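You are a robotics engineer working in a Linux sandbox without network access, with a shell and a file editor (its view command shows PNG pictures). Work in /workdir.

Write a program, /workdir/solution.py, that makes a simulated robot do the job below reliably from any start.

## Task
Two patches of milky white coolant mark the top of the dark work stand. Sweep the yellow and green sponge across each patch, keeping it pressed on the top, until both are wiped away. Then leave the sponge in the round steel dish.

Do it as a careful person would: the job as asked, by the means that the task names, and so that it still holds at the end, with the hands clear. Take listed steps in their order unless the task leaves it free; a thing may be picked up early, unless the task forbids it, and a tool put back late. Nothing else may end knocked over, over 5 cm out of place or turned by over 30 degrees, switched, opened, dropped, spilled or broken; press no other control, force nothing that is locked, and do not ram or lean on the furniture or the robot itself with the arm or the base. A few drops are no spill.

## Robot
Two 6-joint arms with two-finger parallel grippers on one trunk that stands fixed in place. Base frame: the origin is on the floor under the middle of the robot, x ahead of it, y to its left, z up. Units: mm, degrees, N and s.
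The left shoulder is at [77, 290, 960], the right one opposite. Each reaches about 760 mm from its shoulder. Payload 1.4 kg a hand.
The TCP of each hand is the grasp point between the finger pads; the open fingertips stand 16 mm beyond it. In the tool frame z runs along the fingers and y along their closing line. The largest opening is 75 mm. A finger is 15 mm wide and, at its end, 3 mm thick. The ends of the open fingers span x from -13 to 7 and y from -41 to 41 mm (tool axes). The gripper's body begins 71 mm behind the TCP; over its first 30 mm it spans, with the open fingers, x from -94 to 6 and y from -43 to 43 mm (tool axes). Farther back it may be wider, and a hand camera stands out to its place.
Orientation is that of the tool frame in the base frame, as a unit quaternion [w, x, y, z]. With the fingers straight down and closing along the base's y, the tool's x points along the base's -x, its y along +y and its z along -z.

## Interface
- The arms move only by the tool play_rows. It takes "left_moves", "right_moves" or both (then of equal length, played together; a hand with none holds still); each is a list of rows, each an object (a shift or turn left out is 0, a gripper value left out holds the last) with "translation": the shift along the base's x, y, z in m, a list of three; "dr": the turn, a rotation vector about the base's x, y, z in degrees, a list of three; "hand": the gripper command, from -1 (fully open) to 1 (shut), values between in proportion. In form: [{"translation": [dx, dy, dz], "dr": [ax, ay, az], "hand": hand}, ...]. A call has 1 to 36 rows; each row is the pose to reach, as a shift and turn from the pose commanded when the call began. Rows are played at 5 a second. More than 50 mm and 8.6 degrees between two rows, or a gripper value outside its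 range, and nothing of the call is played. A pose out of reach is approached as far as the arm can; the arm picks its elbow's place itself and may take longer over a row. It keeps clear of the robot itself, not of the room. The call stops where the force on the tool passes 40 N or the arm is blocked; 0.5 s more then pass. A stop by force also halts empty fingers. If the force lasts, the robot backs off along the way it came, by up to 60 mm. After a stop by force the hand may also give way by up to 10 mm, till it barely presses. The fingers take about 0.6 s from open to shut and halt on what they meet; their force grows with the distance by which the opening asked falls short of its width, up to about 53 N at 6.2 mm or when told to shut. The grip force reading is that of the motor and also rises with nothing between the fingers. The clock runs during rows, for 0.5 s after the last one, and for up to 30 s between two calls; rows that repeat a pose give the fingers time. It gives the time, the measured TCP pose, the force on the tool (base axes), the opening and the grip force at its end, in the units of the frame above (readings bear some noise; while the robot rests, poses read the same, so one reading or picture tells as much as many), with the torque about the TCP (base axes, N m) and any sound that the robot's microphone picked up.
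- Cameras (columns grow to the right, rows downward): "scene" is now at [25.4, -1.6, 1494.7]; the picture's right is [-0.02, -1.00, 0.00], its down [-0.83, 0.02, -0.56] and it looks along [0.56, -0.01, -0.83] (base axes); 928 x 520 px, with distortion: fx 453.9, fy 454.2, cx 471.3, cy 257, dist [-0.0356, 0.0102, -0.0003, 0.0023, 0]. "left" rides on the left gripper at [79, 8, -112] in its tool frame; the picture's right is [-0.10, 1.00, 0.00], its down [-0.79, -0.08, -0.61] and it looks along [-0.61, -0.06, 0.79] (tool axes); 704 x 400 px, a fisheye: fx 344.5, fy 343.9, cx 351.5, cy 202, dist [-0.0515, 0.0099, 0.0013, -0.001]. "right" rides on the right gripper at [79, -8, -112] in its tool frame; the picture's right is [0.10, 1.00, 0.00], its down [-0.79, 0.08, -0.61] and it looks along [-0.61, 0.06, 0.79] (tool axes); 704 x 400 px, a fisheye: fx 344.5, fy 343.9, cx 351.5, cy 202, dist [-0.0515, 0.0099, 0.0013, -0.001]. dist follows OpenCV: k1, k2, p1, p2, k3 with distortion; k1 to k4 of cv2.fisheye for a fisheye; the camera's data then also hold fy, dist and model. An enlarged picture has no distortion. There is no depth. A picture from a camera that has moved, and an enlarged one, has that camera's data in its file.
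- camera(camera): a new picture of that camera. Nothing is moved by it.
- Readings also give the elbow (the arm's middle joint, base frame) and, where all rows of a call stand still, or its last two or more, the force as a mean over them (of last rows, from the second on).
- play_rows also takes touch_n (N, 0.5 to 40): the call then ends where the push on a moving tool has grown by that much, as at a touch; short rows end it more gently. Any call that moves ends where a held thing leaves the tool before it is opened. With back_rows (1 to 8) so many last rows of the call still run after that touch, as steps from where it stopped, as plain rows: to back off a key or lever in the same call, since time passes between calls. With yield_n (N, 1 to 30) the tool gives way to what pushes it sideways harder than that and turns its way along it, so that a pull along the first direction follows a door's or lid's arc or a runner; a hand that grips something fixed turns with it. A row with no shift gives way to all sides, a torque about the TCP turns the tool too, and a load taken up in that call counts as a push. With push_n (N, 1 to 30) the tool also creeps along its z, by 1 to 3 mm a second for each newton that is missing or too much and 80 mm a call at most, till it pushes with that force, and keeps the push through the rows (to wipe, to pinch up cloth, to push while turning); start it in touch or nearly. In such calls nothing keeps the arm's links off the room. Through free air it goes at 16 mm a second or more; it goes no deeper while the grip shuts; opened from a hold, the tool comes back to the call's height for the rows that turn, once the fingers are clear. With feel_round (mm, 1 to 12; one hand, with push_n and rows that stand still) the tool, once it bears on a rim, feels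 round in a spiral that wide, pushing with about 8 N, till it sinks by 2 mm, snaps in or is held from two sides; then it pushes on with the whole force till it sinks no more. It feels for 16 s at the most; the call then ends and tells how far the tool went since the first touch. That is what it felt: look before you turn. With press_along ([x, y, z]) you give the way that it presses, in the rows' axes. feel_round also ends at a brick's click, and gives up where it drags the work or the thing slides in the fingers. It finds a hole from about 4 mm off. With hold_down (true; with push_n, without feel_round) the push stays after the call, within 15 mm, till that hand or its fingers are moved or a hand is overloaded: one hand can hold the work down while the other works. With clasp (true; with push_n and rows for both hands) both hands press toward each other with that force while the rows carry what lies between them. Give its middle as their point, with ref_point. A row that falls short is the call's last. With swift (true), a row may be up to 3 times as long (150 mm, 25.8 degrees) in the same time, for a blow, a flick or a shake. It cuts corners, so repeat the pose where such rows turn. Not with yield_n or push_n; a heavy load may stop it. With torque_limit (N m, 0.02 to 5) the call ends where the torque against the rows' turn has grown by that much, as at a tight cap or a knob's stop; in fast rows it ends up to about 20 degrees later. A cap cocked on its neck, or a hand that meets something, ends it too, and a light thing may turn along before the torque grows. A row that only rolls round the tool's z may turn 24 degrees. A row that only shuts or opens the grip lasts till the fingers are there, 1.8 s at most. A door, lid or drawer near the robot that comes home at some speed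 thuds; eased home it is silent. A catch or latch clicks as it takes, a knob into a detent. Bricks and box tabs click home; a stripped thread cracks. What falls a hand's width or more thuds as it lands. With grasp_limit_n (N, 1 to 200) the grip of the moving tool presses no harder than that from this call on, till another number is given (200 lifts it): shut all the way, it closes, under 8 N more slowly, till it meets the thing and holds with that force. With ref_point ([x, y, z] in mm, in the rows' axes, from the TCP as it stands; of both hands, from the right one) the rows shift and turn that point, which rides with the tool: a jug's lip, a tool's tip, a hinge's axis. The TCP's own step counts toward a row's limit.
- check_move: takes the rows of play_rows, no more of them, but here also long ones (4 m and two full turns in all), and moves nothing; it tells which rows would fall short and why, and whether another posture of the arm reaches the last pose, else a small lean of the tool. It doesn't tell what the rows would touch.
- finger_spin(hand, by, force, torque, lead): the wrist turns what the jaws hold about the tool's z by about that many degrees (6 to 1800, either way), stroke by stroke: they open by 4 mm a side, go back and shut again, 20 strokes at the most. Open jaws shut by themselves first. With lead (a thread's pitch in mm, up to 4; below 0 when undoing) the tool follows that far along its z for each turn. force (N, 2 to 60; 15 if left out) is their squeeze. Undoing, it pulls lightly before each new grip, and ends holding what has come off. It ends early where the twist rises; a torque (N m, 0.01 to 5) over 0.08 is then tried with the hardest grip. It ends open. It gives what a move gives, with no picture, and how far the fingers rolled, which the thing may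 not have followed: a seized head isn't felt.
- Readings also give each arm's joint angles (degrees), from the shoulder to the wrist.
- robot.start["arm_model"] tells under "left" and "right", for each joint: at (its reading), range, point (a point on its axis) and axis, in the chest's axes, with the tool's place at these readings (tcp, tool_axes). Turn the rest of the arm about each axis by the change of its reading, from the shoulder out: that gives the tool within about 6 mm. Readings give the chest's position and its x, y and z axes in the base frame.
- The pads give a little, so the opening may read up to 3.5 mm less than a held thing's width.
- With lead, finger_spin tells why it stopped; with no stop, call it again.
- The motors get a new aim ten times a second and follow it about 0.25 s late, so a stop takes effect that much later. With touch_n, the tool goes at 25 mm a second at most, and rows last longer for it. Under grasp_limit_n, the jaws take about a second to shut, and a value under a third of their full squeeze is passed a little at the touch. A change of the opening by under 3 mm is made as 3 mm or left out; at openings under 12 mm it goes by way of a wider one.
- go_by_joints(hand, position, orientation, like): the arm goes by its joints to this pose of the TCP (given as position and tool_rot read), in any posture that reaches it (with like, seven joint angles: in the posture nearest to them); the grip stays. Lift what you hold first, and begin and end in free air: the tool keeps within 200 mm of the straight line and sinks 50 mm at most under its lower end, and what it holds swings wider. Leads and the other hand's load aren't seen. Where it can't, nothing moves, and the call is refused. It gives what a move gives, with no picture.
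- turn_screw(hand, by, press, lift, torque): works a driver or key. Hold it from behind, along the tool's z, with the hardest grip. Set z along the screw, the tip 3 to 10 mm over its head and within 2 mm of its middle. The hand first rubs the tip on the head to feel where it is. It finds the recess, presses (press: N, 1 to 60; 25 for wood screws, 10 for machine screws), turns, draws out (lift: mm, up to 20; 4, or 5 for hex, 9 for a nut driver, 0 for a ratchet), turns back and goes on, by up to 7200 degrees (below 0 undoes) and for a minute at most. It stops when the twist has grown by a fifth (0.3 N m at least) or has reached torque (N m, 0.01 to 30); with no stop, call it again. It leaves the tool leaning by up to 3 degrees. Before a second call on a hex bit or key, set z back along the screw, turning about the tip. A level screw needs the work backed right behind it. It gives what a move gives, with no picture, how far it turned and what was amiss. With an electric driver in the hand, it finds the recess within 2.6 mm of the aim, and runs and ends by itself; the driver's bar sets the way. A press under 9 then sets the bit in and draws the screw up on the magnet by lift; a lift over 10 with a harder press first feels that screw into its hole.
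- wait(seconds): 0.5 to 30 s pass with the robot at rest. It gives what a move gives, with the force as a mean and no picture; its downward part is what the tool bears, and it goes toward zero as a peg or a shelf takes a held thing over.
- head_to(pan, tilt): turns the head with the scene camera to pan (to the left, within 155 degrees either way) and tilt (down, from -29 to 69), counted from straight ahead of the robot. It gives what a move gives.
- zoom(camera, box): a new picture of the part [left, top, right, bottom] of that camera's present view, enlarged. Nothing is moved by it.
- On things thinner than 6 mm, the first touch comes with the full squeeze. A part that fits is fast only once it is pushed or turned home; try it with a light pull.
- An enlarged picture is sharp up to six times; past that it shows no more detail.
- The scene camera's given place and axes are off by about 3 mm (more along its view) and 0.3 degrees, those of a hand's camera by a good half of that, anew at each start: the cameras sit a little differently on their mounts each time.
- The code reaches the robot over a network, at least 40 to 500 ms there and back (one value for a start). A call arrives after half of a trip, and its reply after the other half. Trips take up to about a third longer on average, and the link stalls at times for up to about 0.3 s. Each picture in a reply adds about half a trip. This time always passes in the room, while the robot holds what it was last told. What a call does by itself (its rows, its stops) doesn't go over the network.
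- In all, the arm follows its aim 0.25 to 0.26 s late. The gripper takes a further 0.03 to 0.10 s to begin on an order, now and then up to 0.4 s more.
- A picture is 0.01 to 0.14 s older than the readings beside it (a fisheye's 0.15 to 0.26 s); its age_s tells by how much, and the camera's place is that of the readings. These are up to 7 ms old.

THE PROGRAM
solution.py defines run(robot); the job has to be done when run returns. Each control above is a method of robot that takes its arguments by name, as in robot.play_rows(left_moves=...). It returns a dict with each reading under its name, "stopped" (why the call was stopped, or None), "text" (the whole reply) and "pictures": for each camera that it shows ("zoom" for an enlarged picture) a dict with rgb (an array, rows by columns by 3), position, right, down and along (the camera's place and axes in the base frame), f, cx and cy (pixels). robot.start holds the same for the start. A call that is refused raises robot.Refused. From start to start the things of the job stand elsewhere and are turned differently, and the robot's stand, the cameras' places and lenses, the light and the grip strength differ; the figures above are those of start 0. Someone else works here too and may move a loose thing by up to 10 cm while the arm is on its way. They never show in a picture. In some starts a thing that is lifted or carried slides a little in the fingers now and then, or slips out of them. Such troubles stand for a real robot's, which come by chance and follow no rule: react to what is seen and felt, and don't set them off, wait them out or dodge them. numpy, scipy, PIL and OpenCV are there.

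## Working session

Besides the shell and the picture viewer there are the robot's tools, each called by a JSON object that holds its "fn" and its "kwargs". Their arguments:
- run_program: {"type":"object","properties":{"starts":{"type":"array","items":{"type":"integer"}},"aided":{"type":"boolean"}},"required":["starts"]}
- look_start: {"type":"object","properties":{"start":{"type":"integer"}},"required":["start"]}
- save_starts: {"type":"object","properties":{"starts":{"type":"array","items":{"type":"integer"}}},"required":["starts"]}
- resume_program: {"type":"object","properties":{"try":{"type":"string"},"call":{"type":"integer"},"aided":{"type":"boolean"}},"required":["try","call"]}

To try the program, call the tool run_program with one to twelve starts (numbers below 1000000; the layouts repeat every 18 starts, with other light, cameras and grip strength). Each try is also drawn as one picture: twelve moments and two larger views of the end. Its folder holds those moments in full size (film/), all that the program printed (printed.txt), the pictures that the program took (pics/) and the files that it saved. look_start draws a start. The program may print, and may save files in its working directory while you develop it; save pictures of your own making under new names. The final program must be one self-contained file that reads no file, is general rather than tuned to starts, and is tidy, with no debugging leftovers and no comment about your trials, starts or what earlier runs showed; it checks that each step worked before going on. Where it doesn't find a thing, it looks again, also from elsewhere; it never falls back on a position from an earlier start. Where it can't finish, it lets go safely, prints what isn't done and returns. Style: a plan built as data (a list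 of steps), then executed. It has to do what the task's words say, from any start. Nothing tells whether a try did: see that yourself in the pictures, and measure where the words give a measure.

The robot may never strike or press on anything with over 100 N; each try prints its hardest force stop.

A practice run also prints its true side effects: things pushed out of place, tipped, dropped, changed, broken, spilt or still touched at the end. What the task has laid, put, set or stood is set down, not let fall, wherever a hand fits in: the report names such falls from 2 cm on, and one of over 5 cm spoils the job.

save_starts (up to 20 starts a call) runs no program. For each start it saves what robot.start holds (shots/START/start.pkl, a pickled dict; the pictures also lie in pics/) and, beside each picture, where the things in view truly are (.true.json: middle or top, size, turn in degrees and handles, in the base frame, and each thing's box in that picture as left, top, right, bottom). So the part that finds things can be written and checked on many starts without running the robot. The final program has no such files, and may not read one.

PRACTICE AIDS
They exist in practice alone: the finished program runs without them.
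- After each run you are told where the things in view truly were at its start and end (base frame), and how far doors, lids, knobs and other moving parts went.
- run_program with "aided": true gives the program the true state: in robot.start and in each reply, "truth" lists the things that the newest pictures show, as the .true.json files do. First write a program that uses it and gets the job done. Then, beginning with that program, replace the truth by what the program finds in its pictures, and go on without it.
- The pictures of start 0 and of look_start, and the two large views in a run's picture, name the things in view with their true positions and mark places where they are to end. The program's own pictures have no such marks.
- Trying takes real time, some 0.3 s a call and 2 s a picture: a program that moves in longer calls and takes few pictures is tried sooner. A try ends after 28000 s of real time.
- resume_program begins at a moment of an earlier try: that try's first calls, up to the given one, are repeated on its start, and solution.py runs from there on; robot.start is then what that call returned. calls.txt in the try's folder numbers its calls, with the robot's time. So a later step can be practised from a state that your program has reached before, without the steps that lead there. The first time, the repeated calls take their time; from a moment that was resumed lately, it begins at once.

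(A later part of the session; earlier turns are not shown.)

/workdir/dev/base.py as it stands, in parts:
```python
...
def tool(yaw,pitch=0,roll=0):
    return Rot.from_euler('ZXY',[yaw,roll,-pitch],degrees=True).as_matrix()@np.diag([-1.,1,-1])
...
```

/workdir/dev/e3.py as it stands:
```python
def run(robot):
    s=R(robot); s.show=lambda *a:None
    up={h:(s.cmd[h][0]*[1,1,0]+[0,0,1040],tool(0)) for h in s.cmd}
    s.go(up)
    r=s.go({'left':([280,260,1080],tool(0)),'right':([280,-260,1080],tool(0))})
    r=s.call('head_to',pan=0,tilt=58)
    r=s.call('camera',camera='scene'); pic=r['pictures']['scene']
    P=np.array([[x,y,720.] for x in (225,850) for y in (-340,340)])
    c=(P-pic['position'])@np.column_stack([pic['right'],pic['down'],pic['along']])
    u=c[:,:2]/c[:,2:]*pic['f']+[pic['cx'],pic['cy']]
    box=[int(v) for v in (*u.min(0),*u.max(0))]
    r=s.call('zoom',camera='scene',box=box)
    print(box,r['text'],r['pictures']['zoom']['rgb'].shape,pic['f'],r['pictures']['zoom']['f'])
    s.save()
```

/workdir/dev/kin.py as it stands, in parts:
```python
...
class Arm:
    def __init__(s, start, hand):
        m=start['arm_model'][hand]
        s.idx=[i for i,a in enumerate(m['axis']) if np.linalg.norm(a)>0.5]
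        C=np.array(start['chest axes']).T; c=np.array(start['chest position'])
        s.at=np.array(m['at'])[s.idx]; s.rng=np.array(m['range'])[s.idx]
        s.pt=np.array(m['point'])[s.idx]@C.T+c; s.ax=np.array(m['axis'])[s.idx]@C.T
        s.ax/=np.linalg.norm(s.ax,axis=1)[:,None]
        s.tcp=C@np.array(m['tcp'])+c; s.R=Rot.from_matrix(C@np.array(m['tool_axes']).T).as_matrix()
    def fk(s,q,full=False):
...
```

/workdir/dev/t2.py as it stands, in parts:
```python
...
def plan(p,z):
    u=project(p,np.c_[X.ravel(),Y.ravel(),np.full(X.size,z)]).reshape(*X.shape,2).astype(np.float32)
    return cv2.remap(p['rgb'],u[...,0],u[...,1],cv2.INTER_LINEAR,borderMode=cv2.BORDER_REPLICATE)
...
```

```bash
cd /workdir; cat > dev/core.py <<'EOF'
"""Wipe the two coolant patches off the work stand with the sponge, then leave it in the dish.

Lengths are in mm, angles in degrees and forces in N. A pose is a 4 x 4 matrix in the base frame.
"""
from collections import namedtuple
from itertools import product

import cv2
import numpy as np
from scipy import ndimage
from scipy.optimize import least_squares
from scipy.spatial.transform import Rotation

# Sizes of the furniture and of the things of the job.
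TOP = 720.0
SPONGE_LENGTH, SPONGE_WIDTH, SPONGE_HEIGHT = 95.0, 65.0, 32.0
SPONGE_CORNER, SPONGE_GREEN = 7.5, 4.0
DISH_RADIUS, DISH_HEIGHT = 74.0, 42.0
TALLEST = 90

# The plan view covers what the arms can reach, at one pixel a millimetre.
PLAN_ORIGIN = np.array([200.0, -360.0])
PLAN_SHAPE = (660, 720)

# Points on the outside of the gripper and of its camera, in the tool frame.
GRIPPER = np.array(
    [(x, y, -71) for x in (-94, -60, -27, 6) for y in (-58, -30, 0, 30, 58)]
    + [(x, y, -30) for x in (-45, -20, 6) for y in (-52, 52)]
    + [(x, y, -97) for x in (64, 94) for y in (-22, 0, 22)]
    + [(x, y, -127) for x in (64, 94) for y in (-22, 0, 22)], float)
FINGER_REACH = 16.0
TIP_HEIGHT = 12.0
OPEN, PINCH = -1.0, 0.2
HOVER, POISED = 55.0, 30.0
UP = np.array([0.0, 0.0, 1.0])


class Trouble(Exception):
    """A step did not work out; the message says what was seen or felt."""


# ---------------------------------------------------------------------------------- geometry

def make_pose(position, rotation=np.eye(3)):
    pose = np.eye(4)
    pose[:3, :3], pose[:3, 3] = rotation, position
    return pose


def turn(vector):
    return Rotation.from_rotvec(vector, degrees=True).as_matrix()


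def turn_between(a, b):
    """The rotation vector, in base axes, that takes pose a to pose b."""
    return Rotation.from_matrix(b[:3, :3] @ a[:3, :3].T).as_rotvec(degrees=True)


def pointing_down(yaw=0.0, pitch=0.0, roll=0.0):
    """Fingers down, leaned away from the hand's camera by pitch and along the jaws by roll."""
    return turn(UP * yaw) @ turn([roll, 0, 0]) @ turn([0, 180 - pitch, 0])


def heading(pose):
    return np.degrees(np.arctan2(-pose[0, 1], pose[1, 1]))


def shifted(pose, shift):
    return make_pose(pose[:3, 3] + shift, pose[:3, :3])


def backed_off(tool, distance):
    return shifted(tool, -distance * tool[:3, 2])


def lying_at(xy, yaw):
    """The pose of the sponge as it lies on the top: origin in its middle, x along its length."""
    return make_pose([xy[0], xy[1], TOP + SPONGE_HEIGHT / 2], turn(UP * yaw))


def transform(poses, points):
    return points @ np.swapaxes(poses[..., :3, :3], -1, -2) + poses[..., None, :3, 3]


def path_between(a, b, step):
    """Poses along the straight way from a to b; the wrist never turns round through the back."""
    swing = heading(b) - heading(a)
    lean = turn_between(a, make_pose(b[:3, 3], turn(-UP * swing) @ b[:3, :3]))
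    shift = b[:3, 3] - a[:3, 3]
    count = int(max(np.linalg.norm(shift) / step, (abs(swing) + np.linalg.norm(lean)) / 6)) + 1
    return [make_pose(a[:3, 3] + s * shift, turn(UP * s * swing) @ turn(s * lean) @ a[:3, :3])
            for s in np.arange(1, count + 1) / count]


def sponge_outline(height):
    """Points round the sponge at a height over its middle, in its own frame."""
    arc = np.radians(np.linspace(0, 90, 7))
    corner = (np.array([SPONGE_LENGTH, SPONGE_WIDTH]) / 2
              + SPONGE_CORNER * (np.c_[np.cos(arc), np.sin(arc)] - 1))
    ring = np.vstack([corner * signs for signs in product((1, -1), repeat=2)])
    return np.c_[ring, np.full(len(ring), height)]


SPONGE_SOLE = np.array([(x, y, -SPONGE_HEIGHT / 2)
                        for x in np.linspace(-0.5, 0.5, 7) * SPONGE_LENGTH
                        for y in np.linspace(-0.5, 0.5, 5) * SPONGE_WIDTH])


class Kinematics:
    """One arm's model, to judge many tool poses at once before any of them is tried."""

    def __init__(self, start, side):
        model = start["arm_model"][side]
        chest = make_pose(start["chest position"], np.array(start["chest axes"]).T)
        used = np.linalg.norm(model["axis"], axis=1) > 0.5
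        self.rest = np.array(model["at"])[used]
        self.limits = np.array(model["range"])[used] + [7, -7]
        self.limits[2, 0] = 26
        self.points = transform(chest, np.array(model["point"])[used])
        self.axes = np.array(model["axis"])[used] @ chest[:3, :3].T
        self.tool = chest @ make_pose(model["tcp"], np.array(model["tool_axes"]).T)
        self.base = self.points[0, :2]

    def forward(self, angles):
        """Tool poses, and the places and axes of the joints, for rows of joint angles."""
        frames = np.tile(np.eye(4), (len(angles), 1, 1))
        places, axes = [], []
        for point, axis, change in zip(self.points, self.axes, (angles - self.rest).T):
            places.append(frames[:, :3, :3] @ point + frames[:, :3, 3])
            axes.append(frames[:, :3, :3] @ axis)
            joint = np.tile(np.eye(4), (len(angles), 1, 1))
            joint[:, :3, :3] = turn(change[:, None] * axis)
            joint[:, :3, 3] = point - joint[:, :3, :3] @ point
            frames = frames @ joint
        return frames @ self.tool, np.stack(places, 1), np.stack(axes, 1)

    def solve(self, goals):
        """Whether each pose is reached well inside the joints' ranges, and the joints' places."""
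        goals = np.asarray(goals)
        angles = np.tile([20.0, 50.0, 80.0, 40.0, 90.0, 0.0], (len(goals), 1))
        for _ in range(20):
            tools, places, axes = self.forward(angles)
            twist = Rotation.from_matrix(goals[:, :3, :3] @ tools[:, :3, :3].swapaxes(1, 2))
            miss = np.c_[goals[:, :3, 3] - tools[:, :3, 3], 200 * twist.as_rotvec()]
            effect = np.dstack([np.cross(axes, tools[:, None, :3, 3] - places), 200 * axes])
            step = np.degrees(np.linalg.solve(effect @ effect.swapaxes(1, 2) + 200 * np.eye(6),
                                              effect @ miss[..., None])[..., 0])
            angles += step / np.maximum(1, np.abs(step).max(1, keepdims=True) / 25)
            angles[:, 2] = np.maximum(angles[:, 2], 20)
        angles[:, 5] = (angles[:, 5] + 180) % 360 - 180
        inside = ((angles > self.limits[:, 0]) & (angles < self.limits[:, 1])).all(1)
        return inside & (np.linalg.norm(miss, axis=1) < 2), places


# ------------------------------------------------------------------------------------ seeing

def camera_axes(picture):
    return np.column_stack([picture["right"], picture["down"], picture["along"]])


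def intrinsics(picture):
    return np.array([[picture["f"], 0, picture["cx"]],
                     [0, picture.get("fy", picture["f"]), picture["cy"]], [0, 0, 1.0]])


def sight_lines(picture, points):
    """Where points lie on the camera's ideal image plane, one unit ahead of it."""
    local = (np.atleast_2d(points) - picture["position"]) @ camera_axes(picture)
    return local[:, :2] / local[:, 2:]


def fisheye_pixels(picture, points):
    return cv2.fisheye.distortPoints(sight_lines(picture, points)[:, None], intrinsics(picture),
                                     np.array(picture["dist"], float))[:, 0]


def plan_view(picture, height):
    """An enlarged scene picture redrawn as seen from above; rows run along x, columns along y."""
    corner = np.r_[PLAN_ORIGIN, TOP + height] - picture["position"]
    warp = intrinsics(picture) @ camera_axes(picture).T @ np.c_[[0, 1, 0], [1, 0, 0], corner]
    return cv2.warpPerspective(picture["rgb"].astype(np.float32), warp, PLAN_SHAPE[::-1],
                               flags=cv2.INTER_LINEAR | cv2.WARP_INVERSE_MAP,
                               borderMode=cv2.BORDER_REPLICATE)


def plan_points(mask):
    return np.argwhere(mask) + PLAN_ORIGIN


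def plan_lookup(plan, points):
    cells = np.clip(np.rint(points[..., :2] - PLAN_ORIGIN), 0, np.array(PLAN_SHAPE) - 1)
    return plan[cells[..., 0].astype(int), cells[..., 1].astype(int)]


def grown(mask, by):
    """A mask widened by so many pixels, or narrowed if that is negative."""
    disc = cv2.getStructuringElement(cv2.MORPH_ELLIPSE, (2 * abs(by) + 1,) * 2)
    return (cv2.dilate if by > 0 else cv2.erode)(mask.astype(np.uint8), disc) > 0


def blobs(mask, least):
    count, labels, stats, _ = cv2.connectedComponentsWithStats(mask.astype(np.uint8), None, 4)
    return [labels == k for k in range(1, count) if stats[k, cv2.CC_STAT_AREA] >= least]


def hull_points(mask):
    return cv2.convexHull(cv2.findNonZero(mask.astype(np.uint8)))


def filled_hull(mask):
    return cv2.fillConvexPoly(np.zeros(mask.shape, np.uint8), hull_points(mask), 1) > 0


def gradient(image):
    smooth = cv2.GaussianBlur(image, (0, 0), 1.2)
    return cv2.Sobel(smooth, -1, 1, 0) / 8, cv2.Sobel(smooth, -1, 0, 1) / 8


def sponge_colours(rgb):
    """Masks of the sponge's green and of its yellow."""
    r, g, b = np.moveaxis(cv2.GaussianBlur(rgb.astype(np.float32), (0, 0), 0.8), 2, 0)
    green = (g - np.maximum(r, b) > 0.13 * g + 3) & (b < r + 0.2 * g)
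    yellow = (np.minimum(r, g) - b > 0.16 * g + 5) & (r > 0.8 * g) & (r < 1.45 * g)
    return green, yellow & ~green


def sponge_blobs(rgb, least):
    """Blobs that hold both of the sponge's colours, each with its green part."""
    green, yellow = sponge_colours(rgb)
    joined = grown(grown(grown(grown(green | yellow, 3), -3), -3), 3)
    return [(blob, blob & green) for blob in blobs(joined, least)
            if min((blob & green).sum(), (blob & yellow).sum()) > 0.02 * blob.sum()]


Sponge = namedtuple("Sponge", "xy yaw")


def find_sponge(picture):
    """The sponge's place and heading in a scene picture, from the outline of its upper face."""
    for blob, green in sponge_blobs(plan_view(picture, SPONGE_HEIGHT - 2), 4000):
        face = max(blobs(green, 1), key=np.sum)
        (column, row), sides, angle = cv2.minAreaRect(hull_points(face))
        if abs(max(sides) - SPONGE_LENGTH) < 12 and abs(min(sides) - SPONGE_WIDTH) < 12:
            yaw = 90 - angle if sides[0] > sides[1] else -angle
            return Sponge(PLAN_ORIGIN + [row, column], yaw)
    return None


def find_dish(picture):
    """The middle of the dish in a scene picture: a circle of its rim's size that is bright inside."""
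    grey = plan_view(picture, DISH_HEIGHT).mean(2)
    gx, gy = gradient(grey)
    strength = gx ** 2 + gy ** 2 + 6 ** 2
    y, x = np.mgrid[-80:81, -80:81]
    radius = np.hypot(x, y) + 1e-6
    ring = np.exp(-0.5 * ((radius - DISH_RADIUS) / 1.5) ** 2)
    ring /= ring.sum() * radius ** 2
    rim = (cv2.filter2D((gx ** 2 - gy ** 2) / strength, -1, ring * (x ** 2 - y ** 2))
           + cv2.filter2D(2 * gx * gy / strength, -1, ring * 2 * x * y))
    rim[cv2.blur(grey, (101, 101)) < 0.9 * np.median(grey)] = 0
    best = np.unravel_index(rim.argmax(), rim.shape)
    return PLAN_ORIGIN + best if rim[best] > 0.22 else None


class Stand:
    """The stand's top as a clear scene picture shows it: bare places, patches and clutter."""

    def __init__(self, picture, dish):
        view = plan_view(picture, 0)
        smooth = np.hypot(*gradient(view)).max(2) < 7
        tint = (view[..., 1] - view[..., 0]) / (view[..., 1] + 20)
        regions = blobs(grown(grown(smooth & (tint < 0.15), -2), 2), 300)
        if not regions:
            raise Trouble("the stand's top is not in view")
        bare = max(regions, key=np.sum)
        self.top = filled_hull(grown(grown(bare, -8), 8))
        self.inset = ndimage.distance_transform_edt(self.top)
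        known = self._dish_image(picture, dish)
        for blob, _ in sponge_blobs(view, 4000):
            if (blob & self.top).sum() > 0.5 * blob.sum():
                known |= grown(filled_hull(blob), 4)
        self.patches = [grown(region, 2) for region in regions
                        if self._is_patch(region, view, bare, known)]
        for patch in self.patches:
            known |= grown(patch, 5)
        self.clutter = self._heights(picture, grown(grown(~bare & ~known, -3), 3))

    @staticmethod
    def _dish_image(picture, dish):
        """Where the dish, from its foot to its rim, covers the plan view."""
        mask = np.zeros(PLAN_SHAPE, np.uint8)
        eye = picture["position"]
        for height, radius in ((0, DISH_RADIUS - 8), (DISH_HEIGHT, DISH_RADIUS + 5)):
            scale = (eye[2] - TOP) / (eye[2] - TOP - height)
            middle = eye[:2] + scale * (dish - eye[:2]) - PLAN_ORIGIN
            cv2.circle(mask, (int(middle[1]), int(middle[0])), int(scale * radius), 1, -1)
        return filled_hull(mask)

    @staticmethod
    def _is_patch(region, view, bare, known):
        """A patch is pale, creamier than the top and flat: bare top lies all round it."""
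        if region.sum() > 8000 or (region & known).sum() > 0.2 * region.sum():
            return False
        ring = grown(region, 11) & ~grown(region, 7) & ~known
        if (ring & bare).sum() <= 0.85 * ring.sum():
            return False
        inside, around = np.median(view[region], 0), np.median(view[bare], 0)
        creamy = inside[2] / inside[1] < 0.99 * around[2] / around[1]
        return creamy and inside.mean() > np.median(view[ring & bare]) + 25

    def _heights(self, picture, covered):
        """How tall a thing standing at each place could be and still fit into the covered pixels."""
        eye = picture["position"]
        foot = (eye[:2] - PLAN_ORIGIN)[::-1]
        heights = np.zeros(PLAN_SHAPE, np.float32)
        standing = covered & (self.inset > 4)
        for height in range(10, TALLEST + 1, 10):
            heights[standing] = height
            scale = (eye[2] - TOP) / (eye[2] - TOP - height)
            standing &= cv2.warpAffine(grown(covered, 2).astype(np.uint8),
                                       np.c_[scale * np.eye(2), (1 - scale) * foot],
                                       PLAN_SHAPE[::-1], borderValue=1,
                                       flags=cv2.INTER_NEAREST | cv2.WARP_INVERSE_MAP) > 0
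        return heights


def remains(picture, patch):
    """Points of pale coolant that a scene picture still shows on and round a patch."""
    view = plan_view(picture, 0).mean(2)
    edges = np.hypot(*gradient(view)) > 6
    lift = cv2.GaussianBlur(view, (0, 0), 1.0)
    lift -= cv2.morphologyEx(lift, cv2.MORPH_OPEN, np.ones((71, 71), np.uint8))
    area = grown(patch, 10)
    level = np.percentile(lift[grown(patch, 20) & ~area], 50)
    pale = grown(edges, 2) & area & (lift > level + 20)
    return plan_points(sum(blobs(pale, 8), np.zeros(PLAN_SHAPE)))


DIRECTIONS = np.array([(np.cos(a), np.sin(a)) for a in np.radians(np.arange(0, 360, 5))])


def fit_sponge(picture, guess):
    """The sponge's pose that explains its outlines in a hand picture, or None if none does."""
    found = sponge_blobs(picture["rgb"], 2500)
    if not found:
        return None
    expected = fisheye_pixels(picture, guess[:3, 3])[0][::-1]
    blob, green = min(found, key=lambda f: np.linalg.norm(np.argwhere(f[0]).mean(0) - expected))
    lens = intrinsics(picture), np.array(picture["dist"], float)
    seen = [(cv2.fisheye.undistortPoints(hull_points(mask).astype(float), *lens)[:, 0]
             @ DIRECTIONS.T).max(0) for mask in (max(blobs(green, 1), key=np.sum), blob)]
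    half = SPONGE_HEIGHT / 2
    bodies = [np.vstack([sponge_outline(half), sponge_outline(low)])
              for low in (half - SPONGE_GREEN, -half)]

    def pose_of(x):
        return make_pose(x[:3], turn([x[3], x[4], 0]) @ turn(UP * x[5]))

    def misfit(x):
        drawn = [(sight_lines(picture, transform(pose_of(x), body)) @ DIRECTIONS.T).max(0)
                 for body in bodies]
        return np.r_[picture["f"] * (np.ravel(drawn) - np.ravel(seen)), 0.4 * x[3:5]]

    first = np.r_[guess[:3, 3], 0, 0, heading(guess)]
    fit = least_squares(misfit, first, loss="soft_l1")
    fit = least_squares(misfit, fit.x, loss="cauchy")
    good = np.percentile(np.abs(fit.fun), 70) < 2.5 and np.hypot(*fit.x[3:5]) < 14
    return pose_of(fit.x) if good else None
EOF
cat > dev/t3.py <<'EOF'
import sys; sys.path.insert(0,'dev')
from core import *
import pickle,glob,json,time
np.set_printoptions(precision=1,suppress=True,linewidth=150)
ims=[]
for d in sys.argv[1:]:
    log=pickle.load(open(d+'/log.pkl','rb'))
    p=[r['pictures']['zoom'] for n,k,r in log if n=='zoom'][0]
    st=int(d.split('start')[1])%18
    T={t['name']:t for t in json.load(open(f'shots/{st}/pics/000_scene.true.json'))['things']}
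    t0=time.time()
    sp=find_sponge(p); di=find_dish(p); S=Stand(p,di)
    c=np.array(T['sponge']['corners']); a=c[1]-c[0]; e=c[2]-c[1]; L=a if np.hypot(*a[:2])>75 else e
    yaw=np.degrees(np.arctan2(L[1],L[0]))
    print(d,'%.1fs'%(time.time()-t0),sp and (sp.xy-T['sponge']['centre'][:2],round((sp.yaw-yaw+90)%180-90,1)),di-T['steel parts dish']['centre'][:2],[(plan_points(m).mean(0).round().tolist(),int(m.sum())) for m in S.patches])
    out=plan_view(p,0); out[~S.top]*=.5
    m=S.clutter>0; out[m]=np.c_[np.full(m.sum(),255),255-S.clutter[m]*2.8,np.zeros(m.sum())]
    for m in S.patches: out[m]=[0,0,255]
    ims.append(cv2.resize(out[::-1,::-1,::-1].astype(np.uint8),None,fx=.45,fy=.45,interpolation=cv2.INTER_AREA))
while len(ims)%5: ims.append(ims[0]*0)
cv2.imwrite('view/a.jpg',np.vstack([np.hstack(ims[i:i+5]) for i in range(0,len(ims),5)]))
EOF
python3 dev/t3.py runs/006* runs/002*
```

```text
runs/006_start0 0.4s (array([ 0.1, -0.1]), np.float64(-0.2)) [2. 0.] [([451.0, -8.0], 1924), ([681.0, 139.0], 1412)]
runs/006_start1 0.3s (array([-1.3,  2.9]), np.float64(-0.2)) [-3.  1.] [([399.0, -7.0], 1886), ([430.0, -158.0], 2021)]
runs/006_start2 0.3s (array([2.8, 0.9]), np.float64(0.1)) [2. 0.] [([353.0, -9.0], 1923), ([385.0, -159.0], 2010)]
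runs/006_start3 0.3s (array([3., 0.]), np.float64(0.0)) [2. 0.] [([403.0, -9.0], 1975), ([434.0, -160.0], 2101)]
runs/006_start4 0.4s (array([-4.6, -1.2]), np.float64(-0.3)) [-1. -1.] [([448.0, -9.0], 1900)]
runs/006_start5 0.4s (array([0.5, 0.9]), np.float64(0.3)) [-1.  1.] [([350.0, -8.0], 1897), ([382.0, -159.0], 2024)]
runs/006_start6 0.4s (array([-0.9,  1.3]), np.float64(-0.0)) [-1.  3.] [([348.0, 44.0], 1933), ([379.0, -108.0], 2025)]
runs/006_start7 0.3s (array([4.6, 1.2]), np.float64(-0.1)) [4. 1.] [([405.0, 42.0], 1928), ([436.0, -108.0], 2024)]
runs/002_start17 0.3s (array([3.8, 0.4]), np.float64(-0.3)) [3. 0.] [([352.0, -58.0], 1983), ([383.0, -210.0], 2087)]
```

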